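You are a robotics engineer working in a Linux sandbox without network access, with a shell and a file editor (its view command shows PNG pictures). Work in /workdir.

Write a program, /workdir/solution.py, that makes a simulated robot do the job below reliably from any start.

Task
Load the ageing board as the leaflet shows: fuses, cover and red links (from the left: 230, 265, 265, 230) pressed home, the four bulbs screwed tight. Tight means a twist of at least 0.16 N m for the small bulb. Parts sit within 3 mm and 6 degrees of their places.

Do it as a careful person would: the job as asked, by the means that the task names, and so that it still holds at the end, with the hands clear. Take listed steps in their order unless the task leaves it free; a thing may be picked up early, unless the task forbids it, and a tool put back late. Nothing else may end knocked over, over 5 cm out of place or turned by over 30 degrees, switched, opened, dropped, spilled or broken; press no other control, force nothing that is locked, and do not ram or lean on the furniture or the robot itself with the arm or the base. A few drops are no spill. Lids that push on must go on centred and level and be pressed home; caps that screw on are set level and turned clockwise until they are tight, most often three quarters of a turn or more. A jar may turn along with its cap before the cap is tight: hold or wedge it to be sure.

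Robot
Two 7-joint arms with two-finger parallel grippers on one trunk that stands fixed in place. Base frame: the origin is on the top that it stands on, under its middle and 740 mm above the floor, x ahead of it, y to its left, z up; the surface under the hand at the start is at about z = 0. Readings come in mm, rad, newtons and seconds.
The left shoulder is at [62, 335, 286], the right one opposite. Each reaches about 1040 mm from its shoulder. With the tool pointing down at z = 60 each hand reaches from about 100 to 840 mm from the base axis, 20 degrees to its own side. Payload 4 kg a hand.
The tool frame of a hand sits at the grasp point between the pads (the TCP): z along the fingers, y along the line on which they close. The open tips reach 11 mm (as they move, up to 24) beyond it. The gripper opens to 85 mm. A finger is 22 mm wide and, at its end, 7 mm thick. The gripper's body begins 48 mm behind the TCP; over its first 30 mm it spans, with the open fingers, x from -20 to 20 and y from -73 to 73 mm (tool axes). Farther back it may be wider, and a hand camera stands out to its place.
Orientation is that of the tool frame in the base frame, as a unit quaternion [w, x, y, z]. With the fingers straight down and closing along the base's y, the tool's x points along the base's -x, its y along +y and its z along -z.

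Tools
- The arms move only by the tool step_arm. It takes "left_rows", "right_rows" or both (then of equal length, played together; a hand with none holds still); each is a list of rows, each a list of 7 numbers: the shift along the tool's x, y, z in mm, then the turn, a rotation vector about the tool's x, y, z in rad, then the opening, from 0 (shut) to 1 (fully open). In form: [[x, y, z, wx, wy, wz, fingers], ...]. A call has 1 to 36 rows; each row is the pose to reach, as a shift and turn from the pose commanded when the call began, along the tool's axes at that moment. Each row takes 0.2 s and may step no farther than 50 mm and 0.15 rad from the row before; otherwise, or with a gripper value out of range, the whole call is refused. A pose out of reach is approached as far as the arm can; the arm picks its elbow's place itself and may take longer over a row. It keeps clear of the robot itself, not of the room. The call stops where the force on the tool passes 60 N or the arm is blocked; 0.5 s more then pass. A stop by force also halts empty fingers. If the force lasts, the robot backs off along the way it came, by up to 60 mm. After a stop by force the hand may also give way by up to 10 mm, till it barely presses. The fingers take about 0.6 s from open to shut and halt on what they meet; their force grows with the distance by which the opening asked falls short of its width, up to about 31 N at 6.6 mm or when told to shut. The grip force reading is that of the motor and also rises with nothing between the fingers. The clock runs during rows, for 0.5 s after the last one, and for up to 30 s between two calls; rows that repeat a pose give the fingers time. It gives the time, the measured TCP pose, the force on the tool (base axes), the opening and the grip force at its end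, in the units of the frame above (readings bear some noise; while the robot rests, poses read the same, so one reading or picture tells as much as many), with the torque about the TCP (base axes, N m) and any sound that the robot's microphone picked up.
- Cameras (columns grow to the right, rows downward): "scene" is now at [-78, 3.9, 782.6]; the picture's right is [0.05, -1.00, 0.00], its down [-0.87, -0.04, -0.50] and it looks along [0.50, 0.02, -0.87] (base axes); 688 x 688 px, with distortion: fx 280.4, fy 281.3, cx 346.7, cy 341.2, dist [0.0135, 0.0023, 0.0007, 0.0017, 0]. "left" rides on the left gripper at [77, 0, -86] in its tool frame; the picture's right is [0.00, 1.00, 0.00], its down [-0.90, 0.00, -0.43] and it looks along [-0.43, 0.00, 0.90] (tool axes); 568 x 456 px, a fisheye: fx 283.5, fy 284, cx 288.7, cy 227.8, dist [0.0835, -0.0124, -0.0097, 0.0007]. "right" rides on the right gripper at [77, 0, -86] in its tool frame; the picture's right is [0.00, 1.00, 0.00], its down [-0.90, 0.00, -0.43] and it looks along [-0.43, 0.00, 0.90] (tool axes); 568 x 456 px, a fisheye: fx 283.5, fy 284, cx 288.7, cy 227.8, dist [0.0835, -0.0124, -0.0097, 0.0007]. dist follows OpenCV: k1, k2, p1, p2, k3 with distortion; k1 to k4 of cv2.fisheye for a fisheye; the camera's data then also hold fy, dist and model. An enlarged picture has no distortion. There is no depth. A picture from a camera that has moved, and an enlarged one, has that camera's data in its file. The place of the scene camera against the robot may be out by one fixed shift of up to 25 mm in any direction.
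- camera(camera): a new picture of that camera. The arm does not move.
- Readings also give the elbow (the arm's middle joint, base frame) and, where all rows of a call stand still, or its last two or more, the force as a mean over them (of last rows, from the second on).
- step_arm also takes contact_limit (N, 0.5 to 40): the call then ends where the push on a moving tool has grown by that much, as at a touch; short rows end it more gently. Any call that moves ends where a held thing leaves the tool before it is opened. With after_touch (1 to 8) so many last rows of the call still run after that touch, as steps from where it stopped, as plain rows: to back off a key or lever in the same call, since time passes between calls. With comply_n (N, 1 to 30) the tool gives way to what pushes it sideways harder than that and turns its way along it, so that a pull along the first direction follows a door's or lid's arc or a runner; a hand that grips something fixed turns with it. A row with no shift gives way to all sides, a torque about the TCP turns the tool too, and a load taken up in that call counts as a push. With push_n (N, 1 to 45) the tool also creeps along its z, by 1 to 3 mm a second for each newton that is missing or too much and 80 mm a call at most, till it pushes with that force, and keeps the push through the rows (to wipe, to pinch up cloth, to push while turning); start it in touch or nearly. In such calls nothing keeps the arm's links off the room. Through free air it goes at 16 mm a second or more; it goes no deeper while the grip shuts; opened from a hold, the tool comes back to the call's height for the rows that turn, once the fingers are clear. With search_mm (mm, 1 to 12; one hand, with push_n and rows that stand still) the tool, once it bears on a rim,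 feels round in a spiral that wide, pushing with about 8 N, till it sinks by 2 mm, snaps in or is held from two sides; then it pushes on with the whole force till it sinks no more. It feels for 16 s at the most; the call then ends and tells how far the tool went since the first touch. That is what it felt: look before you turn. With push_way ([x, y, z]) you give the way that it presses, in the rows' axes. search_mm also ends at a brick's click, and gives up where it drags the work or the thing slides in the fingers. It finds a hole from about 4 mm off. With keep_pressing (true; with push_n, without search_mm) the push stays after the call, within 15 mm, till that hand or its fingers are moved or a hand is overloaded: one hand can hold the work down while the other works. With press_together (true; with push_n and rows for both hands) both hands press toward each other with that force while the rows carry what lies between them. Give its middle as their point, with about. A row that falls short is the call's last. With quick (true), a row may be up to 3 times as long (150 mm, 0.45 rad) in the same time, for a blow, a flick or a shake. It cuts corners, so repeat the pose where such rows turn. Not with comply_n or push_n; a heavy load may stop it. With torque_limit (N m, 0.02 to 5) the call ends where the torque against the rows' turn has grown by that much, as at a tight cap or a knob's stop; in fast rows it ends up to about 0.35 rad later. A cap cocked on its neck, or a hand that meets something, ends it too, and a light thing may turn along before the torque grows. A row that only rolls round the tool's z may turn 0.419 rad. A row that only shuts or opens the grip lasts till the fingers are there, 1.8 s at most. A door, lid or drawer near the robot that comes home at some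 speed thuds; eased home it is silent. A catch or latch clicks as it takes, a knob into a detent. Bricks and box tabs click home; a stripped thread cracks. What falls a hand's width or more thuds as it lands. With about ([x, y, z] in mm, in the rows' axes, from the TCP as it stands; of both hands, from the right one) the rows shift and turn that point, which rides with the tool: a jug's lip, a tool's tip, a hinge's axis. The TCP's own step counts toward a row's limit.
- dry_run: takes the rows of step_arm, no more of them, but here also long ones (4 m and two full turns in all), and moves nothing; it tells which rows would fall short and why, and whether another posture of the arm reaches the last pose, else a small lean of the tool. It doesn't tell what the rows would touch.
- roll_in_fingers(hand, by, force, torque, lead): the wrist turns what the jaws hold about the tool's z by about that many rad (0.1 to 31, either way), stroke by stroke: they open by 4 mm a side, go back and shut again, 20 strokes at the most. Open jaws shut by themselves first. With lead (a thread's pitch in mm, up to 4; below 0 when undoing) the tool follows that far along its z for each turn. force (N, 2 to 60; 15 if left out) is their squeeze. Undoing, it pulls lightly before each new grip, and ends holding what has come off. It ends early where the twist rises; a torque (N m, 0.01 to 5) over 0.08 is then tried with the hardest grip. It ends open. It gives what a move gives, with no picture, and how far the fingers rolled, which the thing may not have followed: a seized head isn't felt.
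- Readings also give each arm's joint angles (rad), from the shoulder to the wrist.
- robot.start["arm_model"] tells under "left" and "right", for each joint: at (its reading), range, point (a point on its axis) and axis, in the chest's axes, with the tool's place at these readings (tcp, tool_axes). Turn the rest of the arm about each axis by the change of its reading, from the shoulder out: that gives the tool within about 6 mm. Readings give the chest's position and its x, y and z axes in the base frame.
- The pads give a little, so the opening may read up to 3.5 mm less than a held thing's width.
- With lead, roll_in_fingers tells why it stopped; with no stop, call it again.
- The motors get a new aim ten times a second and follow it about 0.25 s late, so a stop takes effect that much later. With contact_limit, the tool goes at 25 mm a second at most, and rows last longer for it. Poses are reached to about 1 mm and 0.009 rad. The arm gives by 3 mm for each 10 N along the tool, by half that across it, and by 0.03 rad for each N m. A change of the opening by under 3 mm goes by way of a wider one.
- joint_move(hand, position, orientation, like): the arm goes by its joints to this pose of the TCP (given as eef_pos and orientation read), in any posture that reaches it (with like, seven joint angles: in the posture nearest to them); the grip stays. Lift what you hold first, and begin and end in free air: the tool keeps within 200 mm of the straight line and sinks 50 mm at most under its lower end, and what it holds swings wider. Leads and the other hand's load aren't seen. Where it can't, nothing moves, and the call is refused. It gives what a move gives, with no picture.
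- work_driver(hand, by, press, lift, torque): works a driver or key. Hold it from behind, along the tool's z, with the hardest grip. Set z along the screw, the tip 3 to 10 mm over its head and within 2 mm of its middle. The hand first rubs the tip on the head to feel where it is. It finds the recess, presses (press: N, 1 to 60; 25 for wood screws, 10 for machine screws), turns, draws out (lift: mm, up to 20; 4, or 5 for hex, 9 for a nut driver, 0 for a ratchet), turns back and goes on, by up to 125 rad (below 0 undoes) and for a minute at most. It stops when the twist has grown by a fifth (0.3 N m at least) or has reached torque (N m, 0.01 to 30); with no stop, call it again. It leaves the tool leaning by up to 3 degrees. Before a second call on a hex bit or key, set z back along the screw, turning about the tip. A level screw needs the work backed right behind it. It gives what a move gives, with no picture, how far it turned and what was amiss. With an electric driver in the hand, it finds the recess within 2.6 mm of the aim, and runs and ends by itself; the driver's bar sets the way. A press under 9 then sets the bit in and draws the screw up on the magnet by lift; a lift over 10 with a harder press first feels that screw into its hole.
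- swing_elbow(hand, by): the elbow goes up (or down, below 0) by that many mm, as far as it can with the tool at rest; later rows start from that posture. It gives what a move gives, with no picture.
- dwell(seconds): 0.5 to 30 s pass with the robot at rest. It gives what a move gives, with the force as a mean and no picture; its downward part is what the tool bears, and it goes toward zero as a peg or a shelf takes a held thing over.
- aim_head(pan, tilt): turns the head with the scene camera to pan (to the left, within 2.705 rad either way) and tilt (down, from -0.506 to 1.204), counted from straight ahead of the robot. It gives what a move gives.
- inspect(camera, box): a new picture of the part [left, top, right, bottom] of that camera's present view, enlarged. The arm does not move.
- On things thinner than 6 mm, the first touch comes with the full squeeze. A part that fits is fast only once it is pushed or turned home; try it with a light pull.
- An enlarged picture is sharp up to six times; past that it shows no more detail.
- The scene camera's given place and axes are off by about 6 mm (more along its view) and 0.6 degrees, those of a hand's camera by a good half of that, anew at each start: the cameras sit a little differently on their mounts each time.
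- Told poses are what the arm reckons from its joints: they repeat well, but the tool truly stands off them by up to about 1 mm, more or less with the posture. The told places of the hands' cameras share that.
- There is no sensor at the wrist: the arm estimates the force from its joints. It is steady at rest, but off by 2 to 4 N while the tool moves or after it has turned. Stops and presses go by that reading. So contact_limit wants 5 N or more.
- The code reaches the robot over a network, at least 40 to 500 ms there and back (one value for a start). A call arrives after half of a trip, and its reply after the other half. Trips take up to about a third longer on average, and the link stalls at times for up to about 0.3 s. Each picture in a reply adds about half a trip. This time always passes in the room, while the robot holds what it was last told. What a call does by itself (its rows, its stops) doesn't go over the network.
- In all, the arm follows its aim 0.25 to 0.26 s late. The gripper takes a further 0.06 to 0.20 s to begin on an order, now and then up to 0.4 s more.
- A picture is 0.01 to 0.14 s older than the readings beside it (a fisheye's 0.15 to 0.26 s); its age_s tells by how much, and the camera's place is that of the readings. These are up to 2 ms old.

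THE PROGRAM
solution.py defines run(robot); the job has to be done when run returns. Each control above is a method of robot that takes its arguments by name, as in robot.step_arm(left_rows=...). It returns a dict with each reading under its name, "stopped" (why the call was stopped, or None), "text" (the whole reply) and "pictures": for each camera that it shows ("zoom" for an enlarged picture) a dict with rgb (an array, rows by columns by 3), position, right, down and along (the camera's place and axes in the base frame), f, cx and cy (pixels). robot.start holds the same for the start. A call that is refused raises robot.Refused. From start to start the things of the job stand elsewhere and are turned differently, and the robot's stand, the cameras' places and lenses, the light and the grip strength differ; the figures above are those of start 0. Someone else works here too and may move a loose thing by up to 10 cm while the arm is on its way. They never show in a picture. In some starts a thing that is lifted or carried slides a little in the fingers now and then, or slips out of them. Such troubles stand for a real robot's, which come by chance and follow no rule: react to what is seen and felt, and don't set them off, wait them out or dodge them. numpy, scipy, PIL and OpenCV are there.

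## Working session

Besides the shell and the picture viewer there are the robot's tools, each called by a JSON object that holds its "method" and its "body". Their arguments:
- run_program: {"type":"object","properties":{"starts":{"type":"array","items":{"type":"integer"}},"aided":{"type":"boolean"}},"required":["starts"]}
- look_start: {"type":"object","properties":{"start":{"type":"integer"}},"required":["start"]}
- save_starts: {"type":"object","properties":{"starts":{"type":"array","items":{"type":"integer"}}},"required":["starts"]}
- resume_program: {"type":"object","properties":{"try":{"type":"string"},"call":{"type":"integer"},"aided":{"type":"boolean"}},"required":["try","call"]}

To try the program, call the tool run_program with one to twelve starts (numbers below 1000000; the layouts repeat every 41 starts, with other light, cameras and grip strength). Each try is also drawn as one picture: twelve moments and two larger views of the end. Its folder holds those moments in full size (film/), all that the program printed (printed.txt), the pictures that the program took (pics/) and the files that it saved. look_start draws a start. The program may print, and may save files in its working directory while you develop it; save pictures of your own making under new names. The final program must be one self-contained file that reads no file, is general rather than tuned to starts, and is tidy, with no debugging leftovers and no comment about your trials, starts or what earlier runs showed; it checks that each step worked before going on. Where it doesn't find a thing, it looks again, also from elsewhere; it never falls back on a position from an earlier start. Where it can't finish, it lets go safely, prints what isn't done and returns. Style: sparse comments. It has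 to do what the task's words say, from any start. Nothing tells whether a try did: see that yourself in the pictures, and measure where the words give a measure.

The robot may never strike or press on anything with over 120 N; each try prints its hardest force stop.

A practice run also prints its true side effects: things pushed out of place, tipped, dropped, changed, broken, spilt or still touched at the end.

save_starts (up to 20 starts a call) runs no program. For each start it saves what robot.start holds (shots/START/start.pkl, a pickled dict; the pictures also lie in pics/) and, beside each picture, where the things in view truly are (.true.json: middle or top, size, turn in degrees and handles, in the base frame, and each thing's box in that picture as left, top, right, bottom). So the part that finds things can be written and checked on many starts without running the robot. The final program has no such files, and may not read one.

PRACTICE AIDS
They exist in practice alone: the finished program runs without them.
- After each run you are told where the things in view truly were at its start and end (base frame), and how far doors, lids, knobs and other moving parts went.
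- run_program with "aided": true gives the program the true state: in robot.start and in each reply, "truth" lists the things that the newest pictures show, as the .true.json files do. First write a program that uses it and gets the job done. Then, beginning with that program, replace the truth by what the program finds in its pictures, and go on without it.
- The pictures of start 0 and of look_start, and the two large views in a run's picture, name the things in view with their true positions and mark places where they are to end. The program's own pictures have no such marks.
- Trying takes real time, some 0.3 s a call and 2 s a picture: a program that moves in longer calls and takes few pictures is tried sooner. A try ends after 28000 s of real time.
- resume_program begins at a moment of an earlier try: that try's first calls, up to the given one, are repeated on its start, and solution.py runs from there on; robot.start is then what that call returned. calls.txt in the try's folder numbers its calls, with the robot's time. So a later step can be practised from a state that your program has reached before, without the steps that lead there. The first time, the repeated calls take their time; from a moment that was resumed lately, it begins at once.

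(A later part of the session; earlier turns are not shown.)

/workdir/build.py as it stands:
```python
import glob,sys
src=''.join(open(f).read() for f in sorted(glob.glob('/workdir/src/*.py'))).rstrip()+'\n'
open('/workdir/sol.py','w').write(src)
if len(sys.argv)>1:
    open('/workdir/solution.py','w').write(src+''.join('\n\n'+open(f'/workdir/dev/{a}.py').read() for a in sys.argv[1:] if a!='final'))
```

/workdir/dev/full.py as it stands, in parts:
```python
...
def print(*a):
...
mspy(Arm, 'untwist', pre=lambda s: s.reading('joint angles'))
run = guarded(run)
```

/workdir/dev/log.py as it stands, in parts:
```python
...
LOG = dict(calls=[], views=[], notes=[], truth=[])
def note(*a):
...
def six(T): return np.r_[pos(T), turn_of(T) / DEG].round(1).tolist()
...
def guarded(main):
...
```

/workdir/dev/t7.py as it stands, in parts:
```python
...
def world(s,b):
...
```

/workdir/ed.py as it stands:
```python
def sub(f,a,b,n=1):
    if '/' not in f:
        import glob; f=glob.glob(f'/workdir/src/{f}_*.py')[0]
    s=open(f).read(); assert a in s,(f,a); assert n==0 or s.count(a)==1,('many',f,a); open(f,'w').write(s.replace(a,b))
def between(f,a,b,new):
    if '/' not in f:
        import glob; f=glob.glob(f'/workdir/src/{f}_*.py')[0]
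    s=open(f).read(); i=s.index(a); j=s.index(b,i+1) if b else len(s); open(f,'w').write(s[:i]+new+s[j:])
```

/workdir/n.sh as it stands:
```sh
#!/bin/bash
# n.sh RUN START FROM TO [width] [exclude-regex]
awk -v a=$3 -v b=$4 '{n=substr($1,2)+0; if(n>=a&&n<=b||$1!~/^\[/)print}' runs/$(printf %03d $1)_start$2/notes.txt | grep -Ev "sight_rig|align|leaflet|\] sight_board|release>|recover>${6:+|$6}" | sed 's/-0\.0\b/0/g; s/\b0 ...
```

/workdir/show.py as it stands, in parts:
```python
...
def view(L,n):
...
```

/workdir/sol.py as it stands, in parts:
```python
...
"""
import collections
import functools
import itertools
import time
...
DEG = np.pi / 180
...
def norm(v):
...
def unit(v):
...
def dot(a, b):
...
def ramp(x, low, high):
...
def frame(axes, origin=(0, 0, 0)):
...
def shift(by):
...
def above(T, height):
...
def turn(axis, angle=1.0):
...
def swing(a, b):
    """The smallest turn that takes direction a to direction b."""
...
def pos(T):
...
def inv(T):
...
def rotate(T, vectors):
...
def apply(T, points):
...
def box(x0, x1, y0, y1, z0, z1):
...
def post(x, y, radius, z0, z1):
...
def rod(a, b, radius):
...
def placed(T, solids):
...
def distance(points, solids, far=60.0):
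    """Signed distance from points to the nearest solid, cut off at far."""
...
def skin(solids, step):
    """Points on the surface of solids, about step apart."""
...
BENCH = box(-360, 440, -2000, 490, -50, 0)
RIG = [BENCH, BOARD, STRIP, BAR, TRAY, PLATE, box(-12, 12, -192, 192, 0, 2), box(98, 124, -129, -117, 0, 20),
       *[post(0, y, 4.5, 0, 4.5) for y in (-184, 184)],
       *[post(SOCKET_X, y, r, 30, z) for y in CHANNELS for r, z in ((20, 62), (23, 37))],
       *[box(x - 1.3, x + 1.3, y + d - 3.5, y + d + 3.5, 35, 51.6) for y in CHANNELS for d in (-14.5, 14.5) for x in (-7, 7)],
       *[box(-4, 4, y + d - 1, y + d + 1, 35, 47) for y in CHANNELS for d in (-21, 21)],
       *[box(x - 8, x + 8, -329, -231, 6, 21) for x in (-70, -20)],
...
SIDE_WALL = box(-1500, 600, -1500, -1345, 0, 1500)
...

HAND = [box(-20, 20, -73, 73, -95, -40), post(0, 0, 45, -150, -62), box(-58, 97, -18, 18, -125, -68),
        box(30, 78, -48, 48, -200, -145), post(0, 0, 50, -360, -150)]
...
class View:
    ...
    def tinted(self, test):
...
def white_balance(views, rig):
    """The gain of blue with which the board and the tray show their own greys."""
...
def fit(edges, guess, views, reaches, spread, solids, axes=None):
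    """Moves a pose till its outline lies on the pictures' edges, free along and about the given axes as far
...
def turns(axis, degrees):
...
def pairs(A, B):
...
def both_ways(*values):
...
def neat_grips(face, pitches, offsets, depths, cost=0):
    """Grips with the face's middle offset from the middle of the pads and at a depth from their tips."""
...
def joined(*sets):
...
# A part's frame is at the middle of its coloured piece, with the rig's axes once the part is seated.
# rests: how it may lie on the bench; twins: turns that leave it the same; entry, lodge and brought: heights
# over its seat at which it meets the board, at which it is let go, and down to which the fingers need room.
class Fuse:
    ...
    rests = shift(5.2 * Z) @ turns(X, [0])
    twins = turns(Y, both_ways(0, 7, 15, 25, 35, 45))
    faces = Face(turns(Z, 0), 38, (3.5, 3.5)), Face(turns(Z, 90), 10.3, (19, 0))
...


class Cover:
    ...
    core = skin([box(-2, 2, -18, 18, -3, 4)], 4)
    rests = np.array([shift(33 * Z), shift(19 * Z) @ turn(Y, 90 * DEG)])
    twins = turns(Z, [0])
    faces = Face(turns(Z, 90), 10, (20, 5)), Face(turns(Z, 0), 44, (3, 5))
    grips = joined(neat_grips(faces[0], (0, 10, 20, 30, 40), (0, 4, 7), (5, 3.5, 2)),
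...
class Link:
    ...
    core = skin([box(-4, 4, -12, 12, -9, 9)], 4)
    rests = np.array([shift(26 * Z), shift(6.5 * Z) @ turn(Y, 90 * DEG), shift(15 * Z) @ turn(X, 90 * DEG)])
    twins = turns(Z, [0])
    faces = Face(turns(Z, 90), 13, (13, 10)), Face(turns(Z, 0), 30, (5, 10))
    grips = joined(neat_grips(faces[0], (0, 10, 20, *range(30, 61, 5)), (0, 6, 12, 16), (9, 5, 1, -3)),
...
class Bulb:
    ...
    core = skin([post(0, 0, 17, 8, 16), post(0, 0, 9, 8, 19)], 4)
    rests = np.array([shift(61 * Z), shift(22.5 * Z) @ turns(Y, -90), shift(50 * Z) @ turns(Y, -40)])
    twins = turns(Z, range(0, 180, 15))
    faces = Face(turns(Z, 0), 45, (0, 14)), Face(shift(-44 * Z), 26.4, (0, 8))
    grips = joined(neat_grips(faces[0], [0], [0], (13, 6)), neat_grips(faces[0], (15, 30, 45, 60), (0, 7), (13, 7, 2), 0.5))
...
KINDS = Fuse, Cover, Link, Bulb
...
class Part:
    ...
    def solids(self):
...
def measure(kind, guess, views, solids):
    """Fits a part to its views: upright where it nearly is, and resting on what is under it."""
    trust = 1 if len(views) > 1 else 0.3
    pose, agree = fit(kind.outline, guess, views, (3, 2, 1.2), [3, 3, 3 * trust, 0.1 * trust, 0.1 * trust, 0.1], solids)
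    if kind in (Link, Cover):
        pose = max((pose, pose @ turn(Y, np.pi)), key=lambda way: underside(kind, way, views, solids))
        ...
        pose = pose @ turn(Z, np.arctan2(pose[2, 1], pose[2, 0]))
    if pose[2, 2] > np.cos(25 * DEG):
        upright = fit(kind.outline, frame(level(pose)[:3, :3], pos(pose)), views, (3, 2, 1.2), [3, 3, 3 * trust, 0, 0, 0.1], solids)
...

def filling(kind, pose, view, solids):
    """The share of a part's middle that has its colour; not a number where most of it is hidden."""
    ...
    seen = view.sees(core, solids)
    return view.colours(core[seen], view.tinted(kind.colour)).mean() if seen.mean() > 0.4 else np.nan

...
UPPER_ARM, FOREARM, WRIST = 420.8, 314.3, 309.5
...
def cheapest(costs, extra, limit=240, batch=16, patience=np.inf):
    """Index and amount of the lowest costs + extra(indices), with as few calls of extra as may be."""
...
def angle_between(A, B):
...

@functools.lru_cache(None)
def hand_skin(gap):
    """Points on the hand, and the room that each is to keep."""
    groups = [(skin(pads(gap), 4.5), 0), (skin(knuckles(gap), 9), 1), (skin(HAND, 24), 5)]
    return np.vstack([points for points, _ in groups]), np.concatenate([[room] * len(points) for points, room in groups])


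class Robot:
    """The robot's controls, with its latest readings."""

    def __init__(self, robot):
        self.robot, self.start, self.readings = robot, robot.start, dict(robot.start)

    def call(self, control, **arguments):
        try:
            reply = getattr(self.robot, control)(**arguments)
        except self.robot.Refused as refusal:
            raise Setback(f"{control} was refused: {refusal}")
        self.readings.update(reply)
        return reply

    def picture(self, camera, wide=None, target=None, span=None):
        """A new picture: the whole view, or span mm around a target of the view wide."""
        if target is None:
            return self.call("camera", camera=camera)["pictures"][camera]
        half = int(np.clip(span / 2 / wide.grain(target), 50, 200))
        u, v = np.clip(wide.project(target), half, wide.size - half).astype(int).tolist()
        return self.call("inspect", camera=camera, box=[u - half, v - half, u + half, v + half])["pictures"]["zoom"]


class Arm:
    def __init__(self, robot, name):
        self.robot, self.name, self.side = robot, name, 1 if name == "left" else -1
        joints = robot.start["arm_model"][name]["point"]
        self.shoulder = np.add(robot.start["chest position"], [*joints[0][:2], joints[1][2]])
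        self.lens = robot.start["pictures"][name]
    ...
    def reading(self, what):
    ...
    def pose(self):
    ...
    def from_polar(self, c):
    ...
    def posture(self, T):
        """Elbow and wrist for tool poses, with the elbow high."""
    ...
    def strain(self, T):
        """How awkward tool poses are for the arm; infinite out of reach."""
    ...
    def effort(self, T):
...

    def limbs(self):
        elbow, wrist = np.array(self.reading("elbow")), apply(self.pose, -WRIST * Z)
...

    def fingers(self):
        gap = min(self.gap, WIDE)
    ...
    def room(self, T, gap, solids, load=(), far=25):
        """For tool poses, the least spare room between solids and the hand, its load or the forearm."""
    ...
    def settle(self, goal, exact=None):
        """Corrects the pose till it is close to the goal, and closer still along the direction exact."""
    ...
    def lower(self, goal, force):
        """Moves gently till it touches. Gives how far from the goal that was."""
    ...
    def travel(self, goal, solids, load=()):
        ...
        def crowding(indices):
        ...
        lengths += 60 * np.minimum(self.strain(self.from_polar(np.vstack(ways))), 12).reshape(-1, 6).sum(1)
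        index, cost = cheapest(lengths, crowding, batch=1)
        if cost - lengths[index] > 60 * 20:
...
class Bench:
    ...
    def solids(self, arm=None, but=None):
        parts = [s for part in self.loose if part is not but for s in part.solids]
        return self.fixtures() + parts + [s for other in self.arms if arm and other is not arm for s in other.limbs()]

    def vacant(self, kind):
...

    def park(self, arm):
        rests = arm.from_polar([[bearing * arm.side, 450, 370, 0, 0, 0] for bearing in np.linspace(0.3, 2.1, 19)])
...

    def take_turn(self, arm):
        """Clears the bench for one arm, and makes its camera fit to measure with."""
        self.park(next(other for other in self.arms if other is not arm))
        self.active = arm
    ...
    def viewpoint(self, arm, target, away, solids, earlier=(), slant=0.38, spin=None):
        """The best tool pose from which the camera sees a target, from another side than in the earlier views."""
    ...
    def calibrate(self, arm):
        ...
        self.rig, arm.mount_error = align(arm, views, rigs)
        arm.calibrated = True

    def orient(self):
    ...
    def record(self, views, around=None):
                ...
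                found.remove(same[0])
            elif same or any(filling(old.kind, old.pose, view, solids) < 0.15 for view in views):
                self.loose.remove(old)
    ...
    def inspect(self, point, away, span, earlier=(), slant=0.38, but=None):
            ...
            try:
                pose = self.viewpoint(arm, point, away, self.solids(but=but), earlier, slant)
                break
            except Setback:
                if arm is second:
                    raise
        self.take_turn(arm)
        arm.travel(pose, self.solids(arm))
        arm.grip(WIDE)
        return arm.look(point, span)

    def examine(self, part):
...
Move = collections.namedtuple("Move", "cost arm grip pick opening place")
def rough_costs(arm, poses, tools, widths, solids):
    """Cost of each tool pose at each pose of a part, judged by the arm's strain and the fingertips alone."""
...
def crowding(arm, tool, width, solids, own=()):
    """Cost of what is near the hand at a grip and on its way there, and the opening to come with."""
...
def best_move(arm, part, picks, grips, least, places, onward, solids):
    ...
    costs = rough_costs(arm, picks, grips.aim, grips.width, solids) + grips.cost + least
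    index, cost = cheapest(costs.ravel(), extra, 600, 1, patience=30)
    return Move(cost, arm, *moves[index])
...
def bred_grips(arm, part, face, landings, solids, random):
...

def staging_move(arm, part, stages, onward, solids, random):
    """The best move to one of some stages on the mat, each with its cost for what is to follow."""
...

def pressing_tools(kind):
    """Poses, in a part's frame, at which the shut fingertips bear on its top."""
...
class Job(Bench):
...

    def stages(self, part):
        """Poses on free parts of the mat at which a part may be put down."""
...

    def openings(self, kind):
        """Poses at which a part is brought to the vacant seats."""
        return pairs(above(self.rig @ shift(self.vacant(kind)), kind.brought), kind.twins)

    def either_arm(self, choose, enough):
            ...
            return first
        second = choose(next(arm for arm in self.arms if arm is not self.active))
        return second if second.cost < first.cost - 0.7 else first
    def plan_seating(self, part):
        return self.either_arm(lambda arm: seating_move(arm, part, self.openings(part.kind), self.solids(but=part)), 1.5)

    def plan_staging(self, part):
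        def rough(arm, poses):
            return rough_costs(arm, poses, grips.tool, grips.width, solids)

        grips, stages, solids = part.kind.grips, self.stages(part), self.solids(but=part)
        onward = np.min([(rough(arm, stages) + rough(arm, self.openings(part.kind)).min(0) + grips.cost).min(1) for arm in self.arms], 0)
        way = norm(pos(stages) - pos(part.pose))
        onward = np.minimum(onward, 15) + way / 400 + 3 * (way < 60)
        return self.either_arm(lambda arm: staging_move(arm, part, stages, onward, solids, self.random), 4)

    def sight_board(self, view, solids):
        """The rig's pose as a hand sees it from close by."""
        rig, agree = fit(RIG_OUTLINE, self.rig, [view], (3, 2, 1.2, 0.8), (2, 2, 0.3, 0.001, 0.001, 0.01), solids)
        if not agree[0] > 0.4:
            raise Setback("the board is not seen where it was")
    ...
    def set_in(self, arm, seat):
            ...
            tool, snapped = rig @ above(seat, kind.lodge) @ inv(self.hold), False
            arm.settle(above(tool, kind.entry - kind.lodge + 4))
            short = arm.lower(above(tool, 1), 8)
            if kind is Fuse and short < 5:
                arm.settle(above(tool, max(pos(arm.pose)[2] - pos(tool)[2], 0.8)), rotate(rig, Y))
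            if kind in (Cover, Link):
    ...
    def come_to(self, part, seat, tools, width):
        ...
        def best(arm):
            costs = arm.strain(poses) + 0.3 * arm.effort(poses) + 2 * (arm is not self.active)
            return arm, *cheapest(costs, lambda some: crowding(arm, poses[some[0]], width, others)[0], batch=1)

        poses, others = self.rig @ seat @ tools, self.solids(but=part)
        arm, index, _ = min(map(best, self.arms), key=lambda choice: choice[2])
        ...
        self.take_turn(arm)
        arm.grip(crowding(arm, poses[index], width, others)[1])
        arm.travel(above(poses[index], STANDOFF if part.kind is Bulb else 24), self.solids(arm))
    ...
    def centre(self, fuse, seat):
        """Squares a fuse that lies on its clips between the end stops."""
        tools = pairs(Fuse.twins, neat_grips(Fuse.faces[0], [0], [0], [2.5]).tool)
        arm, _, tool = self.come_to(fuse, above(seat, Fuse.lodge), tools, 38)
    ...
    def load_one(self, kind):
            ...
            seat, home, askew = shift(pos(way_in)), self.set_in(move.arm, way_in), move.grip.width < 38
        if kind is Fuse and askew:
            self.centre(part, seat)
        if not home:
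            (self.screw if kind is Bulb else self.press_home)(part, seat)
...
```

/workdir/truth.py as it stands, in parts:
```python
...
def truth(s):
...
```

View /workdir/v/a.png

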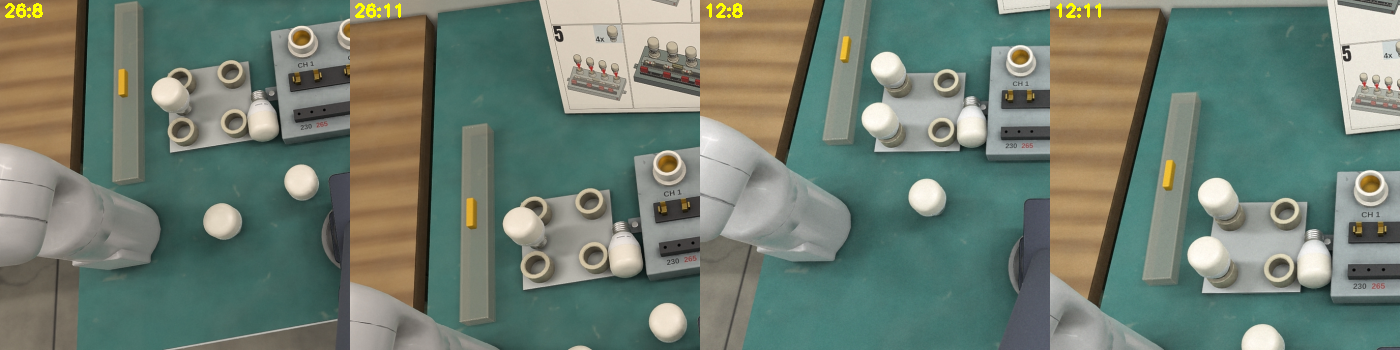

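```bash
cd /workdir && python3 - <<'E'
from ed import *
sub('b','box(-20, 20, -73, 73, -95, -40), post(0, 0, 45, -150, -62)','box(-20, 20, -72, 72, -95, -46), post(0, 0, 42, -150, -74)')
sub('g','''        arm.calibrated = True
''','''        arm.calibrated, arm.blue = True, np.median([white_balance([view], rig) for view, rig in zip(views, rigs)])
''')
sub('e','''def filling(kind, pose, view, solids):''','''def filling(kind, pose, view, solids, colour=None):''')
sub('e','view.tinted(kind.colour)).mean() if','view.tinted(colour or kind.colour)).mean() if')
sub('g','filling(old.kind, old.pose, view, solids) < 0.15','filling(old.kind, old.pose, view, solids, old.kind is Bulb and paleness) < 0.15')
between('g','    def park(','    def take_turn(','''    def other(self, arm):
        return self.arms[arm is self.arms[0]]

    def rest(self, arm):
        rests = arm.from_polar([[bearing * arm.side, 450, 370, 0, 0, 0] for bearing in np.linspace(0.3, 2.1, 19)])
        if self.rig is not None:
            rests = rests[np.minimum.accumulate(distance(pos(rests), placed(self.rig, SIDE_WALL), 200)) > 150]
        return rests[-1]

    def park(self, arm):
        if norm(pos(self.rest(arm)) - pos(arm.pose)) > 60:
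            arm.travel(self.rest(arm), self.solids(arm))

    def obstacles(self, arm, but):
        """The solids that an arm has to mind once the other is parked."""
        other = self.other(arm)
        return self.solids(but=but) + other.limbs(self.rest(other))

''')
sub('g','self.park(next(other for other in self.arms if other is not arm))','self.park(self.other(arm))')
sub('g','[s for other in self.arms if arm and other is not arm for s in other.limbs()]','(self.other(arm).limbs() if arm else [])')
sub('g','self.viewpoint(arm, point, away, self.solids(but=but), earlier','self.viewpoint(arm, point, away, self.obstacles(arm, but), earlier')
between('f','    def limbs(','    def fingers(','''    def limbs(self, T=None):
        elbow, T = (np.array(self.reading("elbow")), self.pose) if T is None else (self.posture(T)[0], T)
        return [rod(self.shoulder, elbow, 62), rod(elbow, apply(T, -WRIST * Z), 55), *placed(T, HAND),
                *placed(T @ inv(self.pose), self.fingers())]

''')
sub('f','''        index, cost = cheapest(lengths''','''        if norm((pos(goal) - pos(self.pose))[:2]) > 100:  # stay over things that may have been moved
            lengths += 3 * np.maximum(150 - np.array(ways)[:, 1:5, 2], 0).sum(1)
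        index, cost = cheapest(lengths''')
between('h','def staging_move(','def pressing_tools(','''@functools.lru_cache(None)
def floor_grips(kind, rest):
    """The grips that clear the mat on which a part rests."""
    def low(grip):
        points, kept = hand_skin(round(grip.width))
        return (apply(kind.rests[rest] @ grip.tool, points)[:, 2] - kept).min()

    return kind.grips[[low(grip) > 0.8 for grip in kind.grips]]


def good_stages(arm, kind, rest, stages, costs, seats, solids):
    """The best of some poses on the mat from which an arm can seat a part, with the costs of doing so."""
    def extra(some):
        seat, g = divmod(some[0], len(grips))
        return crowding(arm, seats[seat] @ grips.tool[g], grips.width[g], solids)[0]

    grips = floor_grips(kind, rest)
    rough = rough_costs(arm, seats, grips.tool, grips.width, solids) + grips.cost
    index, seating = cheapest(rough.ravel(), extra, 1500, 1, patience=10)
    grip = grips[(index or 0) % len(grips)]
    costs = costs + min(seating, 20) + rough_costs(arm, stages, grip.tool[None], grip.width[None], solids)[:, 0]
    best = np.argsort(costs)[:90]
    return stages[best], costs[best] + [crowding(arm, stage @ grip.tool, grip.width, solids)[0] for stage in stages[best]]


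def staging_move(arm, part, choices, solids, random):
    """The best move to a stage. Each choice gives stages for one way of resting, and their costs."""
    landings = [(shift(-pos(stages[0]) * [1, 1, 0]) @ stages[0], min(onward.min(), 99)) for stages, onward in choices]
    grips, least = zip(*(bred_grips(arm, part, face, landings, solids, random) for face in part.kind.faces))
    stages, onward = map(np.concatenate, zip(*choices))
    places = pairs(stages, turns(Z, (0, 180)))
    return best_move(arm, part, part.pose[None], joined(*grips), np.concatenate(least), places, np.repeat(onward, 2), solids)


''')
sub('h','cheapest(costs.ravel(), extra, 600, 1, patience=30)','cheapest(costs.ravel(), extra, 1500, 1, patience=30)')
between('i','    def stages(','    def openings(','''    def stages(self, part, rest):
        """Poses on free parts of the mat at which a part may be put down."""
        things = [s for s in self.solids(but=part) if s[11] > 0]
        spots = apply(self.rig, np.mgrid[-270:271:60, -390:421:60, 0:1].reshape(3, -1).T)
        spots = spots[(distance(spots + Z, things) > 50) & (distance(spots + 150 * Z, things, 120) > 95)]
        poses = pairs(shift(spots), turns(Z, range(0, 360, 45))) @ part.kind.rests[rest]
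        points = apply(poses, skin(part.kind.solids, 20))
        on_mat = distance(points * [1, 1, 0] - 25 * Z, placed(self.rig, BENCH)).max(1) < -20
        return poses[on_mat & (distance(points, things).min(1) > 25)]

''')
sub('i','choose(next(arm for arm in self.arms if arm is not self.active))','choose(self.other(self.active))')
sub('i','self.openings(part.kind), self.solids(but=part)), 1.5)','self.openings(part.kind), self.obstacles(arm, part)), 1.5)')
between('i','    def plan_staging(','    def sight_board(','''    def plan_staging(self, part):
        kind, choices = part.kind, []
        for rest in kind.steady:
            stages = self.stages(part, rest)
            way = norm(pos(stages) - pos(part.pose))
            costs = way / 400 + 3 * (way < 60) + 0.5 * self.random.random(len(way))
            if len(stages):
                both = [good_stages(arm, kind, rest, stages, costs, self.openings(kind), self.obstacles(arm, part)) for arm in self.arms]
                choices.append([*map(np.concatenate, zip(*both))])
        if not choices:
            return Move(np.inf, *[None] * 5)
        return self.either_arm(lambda arm: staging_move(arm, part, choices, self.obstacles(arm, part), self.random), 4)

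''')
sub('i','''            arm.settle(above(tool, kind.entry - kind.lodge + 4))
            short = arm.lower(above(tool, 1), 8)
''','''            arm.settle(above(tool, kind.entry - kind.lodge + 4))
            cramped = arm.room(np.array([above(tool, height) for height in range(1, 5)]), arm.gap, placed(rig, RIG)) < 0
            short = arm.lower(above(tool, 1 + cramped.sum()), 8)
''')
sub('i','''            costs = arm.strain(poses) + 0.3 * arm.effort(poses) + 2 * (arm is not self.active)
''','''            costs, others = arm.strain(poses) + 0.3 * arm.effort(poses) + 2 * (arm is not self.active), self.obstacles(arm, part)
''')
sub('i','poses, others = self.rig @ seat @ tools, self.solids(but=part)','poses = self.rig @ seat @ tools')
sub('i','poses[index], width, others)[1])','poses[index], width, self.solids(but=part))[1])')
sub('i','''        except Setback:
            if self.held and arm.gap > 5:
                arm.lower(above(arm.pose, -pos(arm.pose)[2]), 7)
                self.release(arm)
''','''        except Setback:
            with contextlib.suppress(Setback):
                if self.held and arm.gap > 5:
                    arm.lower(above(arm.pose, -pos(arm.pose)[2]), 7)
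            with contextlib.suppress(Setback):
                if self.held and arm.gap > 5:
                    self.release(arm)
''')
sub('a','import collections\n','import collections\nimport contextlib\n')
sub('e','''rests: how it may lie on the bench; twins''','''rests: how it may lie on the bench; steady: those of them in which it stays when put down;
# twins''')
sub('e','''    twins = turns(Y, both_ways(0, 7''','''    steady = [0]
    twins = turns(Y, both_ways(0, 7''')
sub('e','''shift(19 * Z) @ turn(Y, 90 * DEG)])
''','''shift(19 * Z) @ turn(Y, 90 * DEG)])
    steady = [0]
''')
sub('e','''shift(15 * Z) @ turn(X, 90 * DEG)])
''','''shift(15 * Z) @ turn(X, 90 * DEG)])
    steady = [1, 2]
''')
sub('e','''turns(Y, -40)])
''','''turns(Y, -40)])
    steady = [0, 1]
''')
s=open('dev/full.py').read()
s=s.replace("run = guarded(run)","""_travel = Arm.travel
def travel(self, goal, solids, load=()):
    try: _travel(self, goal, solids, load)
    except Setback as e:
        LOG.setdefault('ways', []).append((self.name, len(LOG['calls']), goal, solids, load)); note('TRAVEL', e, six(goal)); raise
Arm.travel = travel
run = guarded(run)""")
open('dev/full.py','w').write(s)
E
python3 build.py log full; time python3 dev/t7.py 12 25 36 26 13 28; for s in 6 26; do ./n.sh 14 $s 0 330 110 "record|fit s" | grep -B4 "met some\|fuse: no hand"; done;  ./n.sh 14 12 0 330 110 "record|fit s" | grep -B5 "slipped"
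```

```text
12 [245, -80]: fR38STAGE[10, 10]=5 lR30STAGE[ 358 -238][0, 0]=27 bR45STAGE[30, 50]=10  t8 
25 [295, -30]: fR10STAGE[3, 3]=5 
   NONE fuse [ 482. -409.    5.] lL30[35, 35]=7 lL30STAGE[ 359 -274][12, 12]=15 lR30STAGE[ 423 -131][4, 4]=24 bR45STAGE[252 168][23, 59]=11  t8 
36 [295, 470]: lL30STAGE[222  98][4, 4]=23  t4 
26 [245, -80]: lR30STAGE[ 345 -336][37, 37]=30 bR26STAGE[190 117][17, 60]=13  t6 
13 [245, 20]: lR30STAGE[  18 -227][49, 41]=30  t8 
28 [295, 70]: fR10STAGE[5, 5]=4 lR30STAGE[93 -4][32, 58]=30 bL45[47, 45]=9  t9 
[60 v20] plan_staging right cost 4.3 g2.1 w38 open 54 lean 6,4 to [402. 192. 5.]
[60 v20] pick> fuse[292.8 215.5 12.8 -4.8 -0.2 5.1] 0.78
[71 v24] fit approach [ 0.4 -1.3 0. ] 0.1 [0.98]
[74 v24] lower short 3.8 at [299.3 218. 35.6] F [-3.9 0 5.6]
[74 v24] PRINT fuse: the fingers met something
--
[123 v33] pick gap 10.5 fuse[205 137.2 5.1 7.2 -4.3 118.3] 0.77 hold [-0.3 0 22.1 -127.3 -127.3 0]
[126 v34] sight_hold [-0.4 0 22.1 -127.3 -127.3 0] gap 9.9 mount [ 77.5 -1.03 -86.9 ]
[129 v34] lower short 2.3 at [252. 399.8 76.4] F [-0.2 1.6 5.5]
[133 v34] centre> 
[133 v34] PRINT fuse: no hand can get at it
[53 v23] plan_seating right cost 3.3 g0.9 w38 open 48 lean 35,0 to [244. 40. 57.]
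[53 v23] pick> fuse[326.3 -282.1 5.2 0 0 -76.9] 0.89
[56 v24] fit approach [ 0.7 -1.8 0. ] 0 [1.]
[58 v24] lower short 4.2 at [ 327.4 -289.7 28.9] F [-0.1 -7.9 11.6]
[58 v24] PRINT fuse: the fingers met something
[86 v25] confirm> 
[87 v26] plan_seating left cost 3.6 g0.4 w38 open 54 lean 17,0 to [245. -40. 57.]
[87 v26] pick> fuse[309.4 -310.2 13 -7.2 -0.2 3.2] 0.79
[90 v27] fit approach [ 0. -0. 0.] 0.5 [0.95]
[93 v27] lower short 1 at [ 306.7 -306.8 33.4] F [-0.8 -0.7 1.4]
[95 v27] PRINT fuse: it slipped out of the fingers
real	1m11.900s
user	2m0.991s
sys	0m0.882s
```

```bash
cd /workdir && D="9:2 9:20 10:24 10:25 10:31 10:34 11:12 11:6 11:26 11:32 11:38"; python3 dev/t5.py close:cartridge $D; python3 - <<'E'
from ed import *
sub('i','''        return pairs(above(self.rig @ shift(self.vacant(kind)), kind.brought), kind.twins)''','''        return pairs(above(self.rig @ shift(self.vacant(kind)), kind.brought), pairs(turns(Z, (0, 180)), kind.twins))''')
sub('i','neat_grips(Fuse.faces[0], [0], [0], [2.5])','neat_grips(Fuse.faces[0], [0], (0, 4, 8), [2.5])')
sub('i','''        if kind is Fuse and askew:
            self.centre(part, seat)''','''        if kind is Fuse and askew:
            with contextlib.suppress(Setback):
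                self.centre(part, seat)''')
between('e','    if pose[2, 2] > np.cos(25 * DEG):','def filling(','''    free = rested(kind, pose, views, solids, trust)
    rest = max(pairs(kind.rests[:2 if kind is Bulb else 3], turns(Z, (0, 180))), key=lambda rest: dot(rest[2, :3], pose[2, :3]))
    if dot(rest[2, :3], pose[2, :3]) < np.cos(25 * DEG):
        return free
    pose = frame((swing(rotate(pose, rest[2, :3]), Z) @ pose)[:3, :3], pos(pose))
    pose = fit(kind.outline, pose, views, (3, 2, 1.2), [3, 3, 3 * trust, 0, 0, 0.1], solids)[0]
    flat = rested(kind, pose, views, solids, trust)
    return flat if flat.agree > free.agree - (0.1 if kind is Fuse else 0.04) or angle_between(pose, free.pose) < 3 * DEG else free


def rested(kind, pose, views, solids, trust):
    """The part set down on what is under it, rated by how well it then suits the pictures and the solids."""
    points = skin(placed(pose, kind.solids), 4)
    gaps = distance(points, solids)
    under = gaps[distance(points + 0.1 * Z, solids) > gaps + 0.08].min(initial=9)
    if abs(under) < 3.5:
        sight = sum(unit(view.eye - pos(pose)) for view in views)
        pose = shift(-under * sight / sight[2]) @ pose
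    pose, agree = fit(kind.outline, pose, views, (1.5, 1.2), [1, 1, 0, 0, 0, 0.03], solids)
    points = skin(placed(pose, kind.solids), 4)
    sunk = -distance(skin(placed(pose, kind.solids[0]), 4), solids).min()
    fault = max(trust * distance(points, solids).min(), -trust * points[:, 2].min(), np.sqrt(trust) * sunk)
    agree = agree * ramp(np.array([filling(kind, pose, view, solids) for view in views]), 0.45, 0.85)
    shown = agree[np.isfinite(agree)]
    return Part(kind, pose, shown.sum() / max(len(shown), 1) - 0.4 * ramp(fault, 2, 7), len(shown) > 1)


''')
sub('e','    pose, agree = fit(kind.outline, guess, views, (3, 2, 1.2), [3, 3, 3 * trust, 0.1 * trust, 0.1 * trust, 0.1], solids)\n','    pose = fit(kind.outline, guess, views, (3, 2, 1.2), [3, 3, 3 * trust, 0.1 * trust, 0.1 * trust, 0.1], solids)[0]\n')
sub('e','upright where it nearly is, and resting on what is under it','in one of its ways of resting where that suits them')
E
python3 build.py log full; python3 dev/t5.py close $D; python3 dev/t7.py 12 25 36 26 13 28
```

```text
fuse 44 mean [-0.12  0.05  0.14  0.88  2.19] sd [0.51 0.58 0.13] agree [0.71 0.74 0.76 0.76 0.8 ]
10:34 v17 FALSE fuse 0.74 [ 4. -2. 12.] at [  68. -189.   17.]
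10:34 v23 FALSE bulb 0.85 [ 6.  5. 15.] at [ -6. 226.  45.]
11:12 v35 FALSE bulb 0.97 [1. 0. 4.] at [ 38. 320.  72.]
11:12 v35 MISS small bulb [282.0, 240.0, 49.0]
11:6 v35 FALSE bulb 0.97 [-0. -2.  4.] at [ 37. 318.  72.]
11:32 v31 FALSE bulb 0.81 [ 19. -48. -21.] at [ -6. 267.  28.]
bulb 43 mean [-0.11 -0.01 -0.2   0.9   2.76] sd [0.64 0.69 0.61] agree [0.67 0.8  0.81 0.82 0.82]
cover 11 mean [ 0.13 -0.23  0.    1.    1.22] sd [0.64 0.46 0.  ] agree [1. 1. 1. 1. 1.]
fuse 44 mean [-0.15  0.05  0.15  0.88  2.22] sd [0.52 0.61 0.58] agree [0.72 0.75 0.76 0.76 0.8 ]
link 44 mean [-0.32 -0.29 -0.01  0.98  2.16] sd [0.7  0.68 0.35] agree [0.81 0.93 0.93 0.94 0.95]
12 [245, -80]: fR38STAGE[10, 10]=5 lL30STAGE[ 358 -238][2, 2]=13 bR45STAGE[30, 50]=10  t8 
25 [295, -30]: fR10STAGE[3, 3]=5 
   NONE fuse [ 482. -409.    5.] lL30STAGE[ 359 -274][7, 7]=13 lL30STAGE[ 423 -131][0, 0]=11 bR45STAGE[252 168][31, 63]=11  t9 
36 [295, 470]: lL30STAGE[222  98][4, 4]=23  t5 
26 [245, -80]: lR30STAGE[ 345 -336][37, 37]=17 bR26STAGE[190 117][17, 60]=14  t5 
13 [245, 20]: 
   NONE link [  18. -227.   26.]  t6 
28 [295, 70]: fR10STAGE[5, 5]=4 bL45[47, 45]=9  t6 
```

```bash
cd /workdir && cat > dev/t13.py <<'E'
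from t7 import *
g0=sol.good_stages; b0=sol.bred_grips
def g(arm,k,rest,*a):
    r=g0(arm,k,rest,*a); print('  stages',arm.name,rest,np.isfinite(r[1]).sum(),r[1].min().round(1)); return r
def bg(arm,p,f,*a):
    r=b0(arm,p,f,*a); T=p.pose@r[0].aim; print('  bred',arm.name,f.width,'g',r[0].cost[0].round(1),'land',r[1][0].round(1),'strain',arm.strain(T)[0].round(1),'room',arm.room(T[:1],f.width,a[1]).round(1),'lean',round(np.arccos(-T[0,2,2])/DEG),'ok',sum(crowding(arm,t,f.width,a[1],p.solids)[0]<99 for t in T)); return r
sol.good_stages=g; sol.bred_grips=bg
for a in sys.argv[1:]:
    s,x,y=map(int,a.split(','))
    class Q: start=start(s)
    b=Job(Robot(Q)); world(s,b); p=min(b.loose,key=lambda p:norm(pos(p.pose)[:2]-[x,y])); k=p.kind
    b.loose=[q for q in b.loose if KINDS.index(q.kind)>KINDS.index(k) or q is p]
    print(a,b.plan_seating(p).cost,b.plan_staging(p).cost)
E
python3 dev/t13.py 13,18,-227 36,222,98 25,423,-131 25,482,-409
```

```text
  stages left 1 0 inf
  stages right 1 0 inf
  stages left 2 0 inf
  stages right 2 0 inf
  bred right 13 g 5.9 land 99.5 strain 3.3 room [-47.8] lean 74 ok 0
  bred right 30 g 2.4 land 100.1 strain 2.6 room [3.9] lean 50 ok 50
  bred left 13 g 2.2 land 99.7 strain inf room [-56.1] lean 64 ok 0
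  bred left 30 g 3.2 land 100.2 strain 1.6 room [3.9] lean 44 ok 57
13,18,-227 inf inf
  stages left 1 0 inf
  stages right 1 15 21.6
  stages left 2 0 inf
  stages right 2 2 5.3
  bred right 13 g 5.3 land 27.4 strain inf room [-27.2] lean 81 ok 0
  bred right 30 g 1.0 land 21.6 strain 0.0 room [4.5] lean 1 ok 60
  bred left 13 g 6.6 land 22.5 strain 8.0 room [-26.9] lean 81 ok 0
  bred left 30 g 1.1 land 21.7 strain 0.1 room [6.2] lean 4 ok 60
36,222,98 inf 23.092889775670617
  stages left 1 0 inf
  stages right 1 3 8.6
  stages left 2 0 inf
  stages right 2 3 6.6
  bred right 13 g 7.7 land 27.7 strain inf room [-29.9] lean 82 ok 0
  bred right 30 g 1.9 land 8.8 strain 0.1 room [3.6] lean 4 ok 60
  bred left 13 g 7.5 land 26.2 strain 4.9 room [-29.7] lean 80 ok 0
  bred left 30 g 1.5 land 8.7 strain 0.6 room [4.] lean 1 ok 60
25,423,-131 inf 11.354230329468873
  stages left 0 81 1.5
  stages right 0 23 1.4
  bred right 38 g 2.0 land 1.8 strain 0.7 room [-2.8] lean 14 ok 0
  bred right 10.3 g 4.0 land 4.2 strain 0.7 room [-9.] lean 10 ok 0
  bred left 38 g 2.5 land 2.1 strain 2.7 room [-8.3] lean 27 ok 0
  bred left 10.3 g 5.8 land 5.3 strain 3.9 room [1.3] lean 57 ok 54
25,482,-409 inf inf
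```

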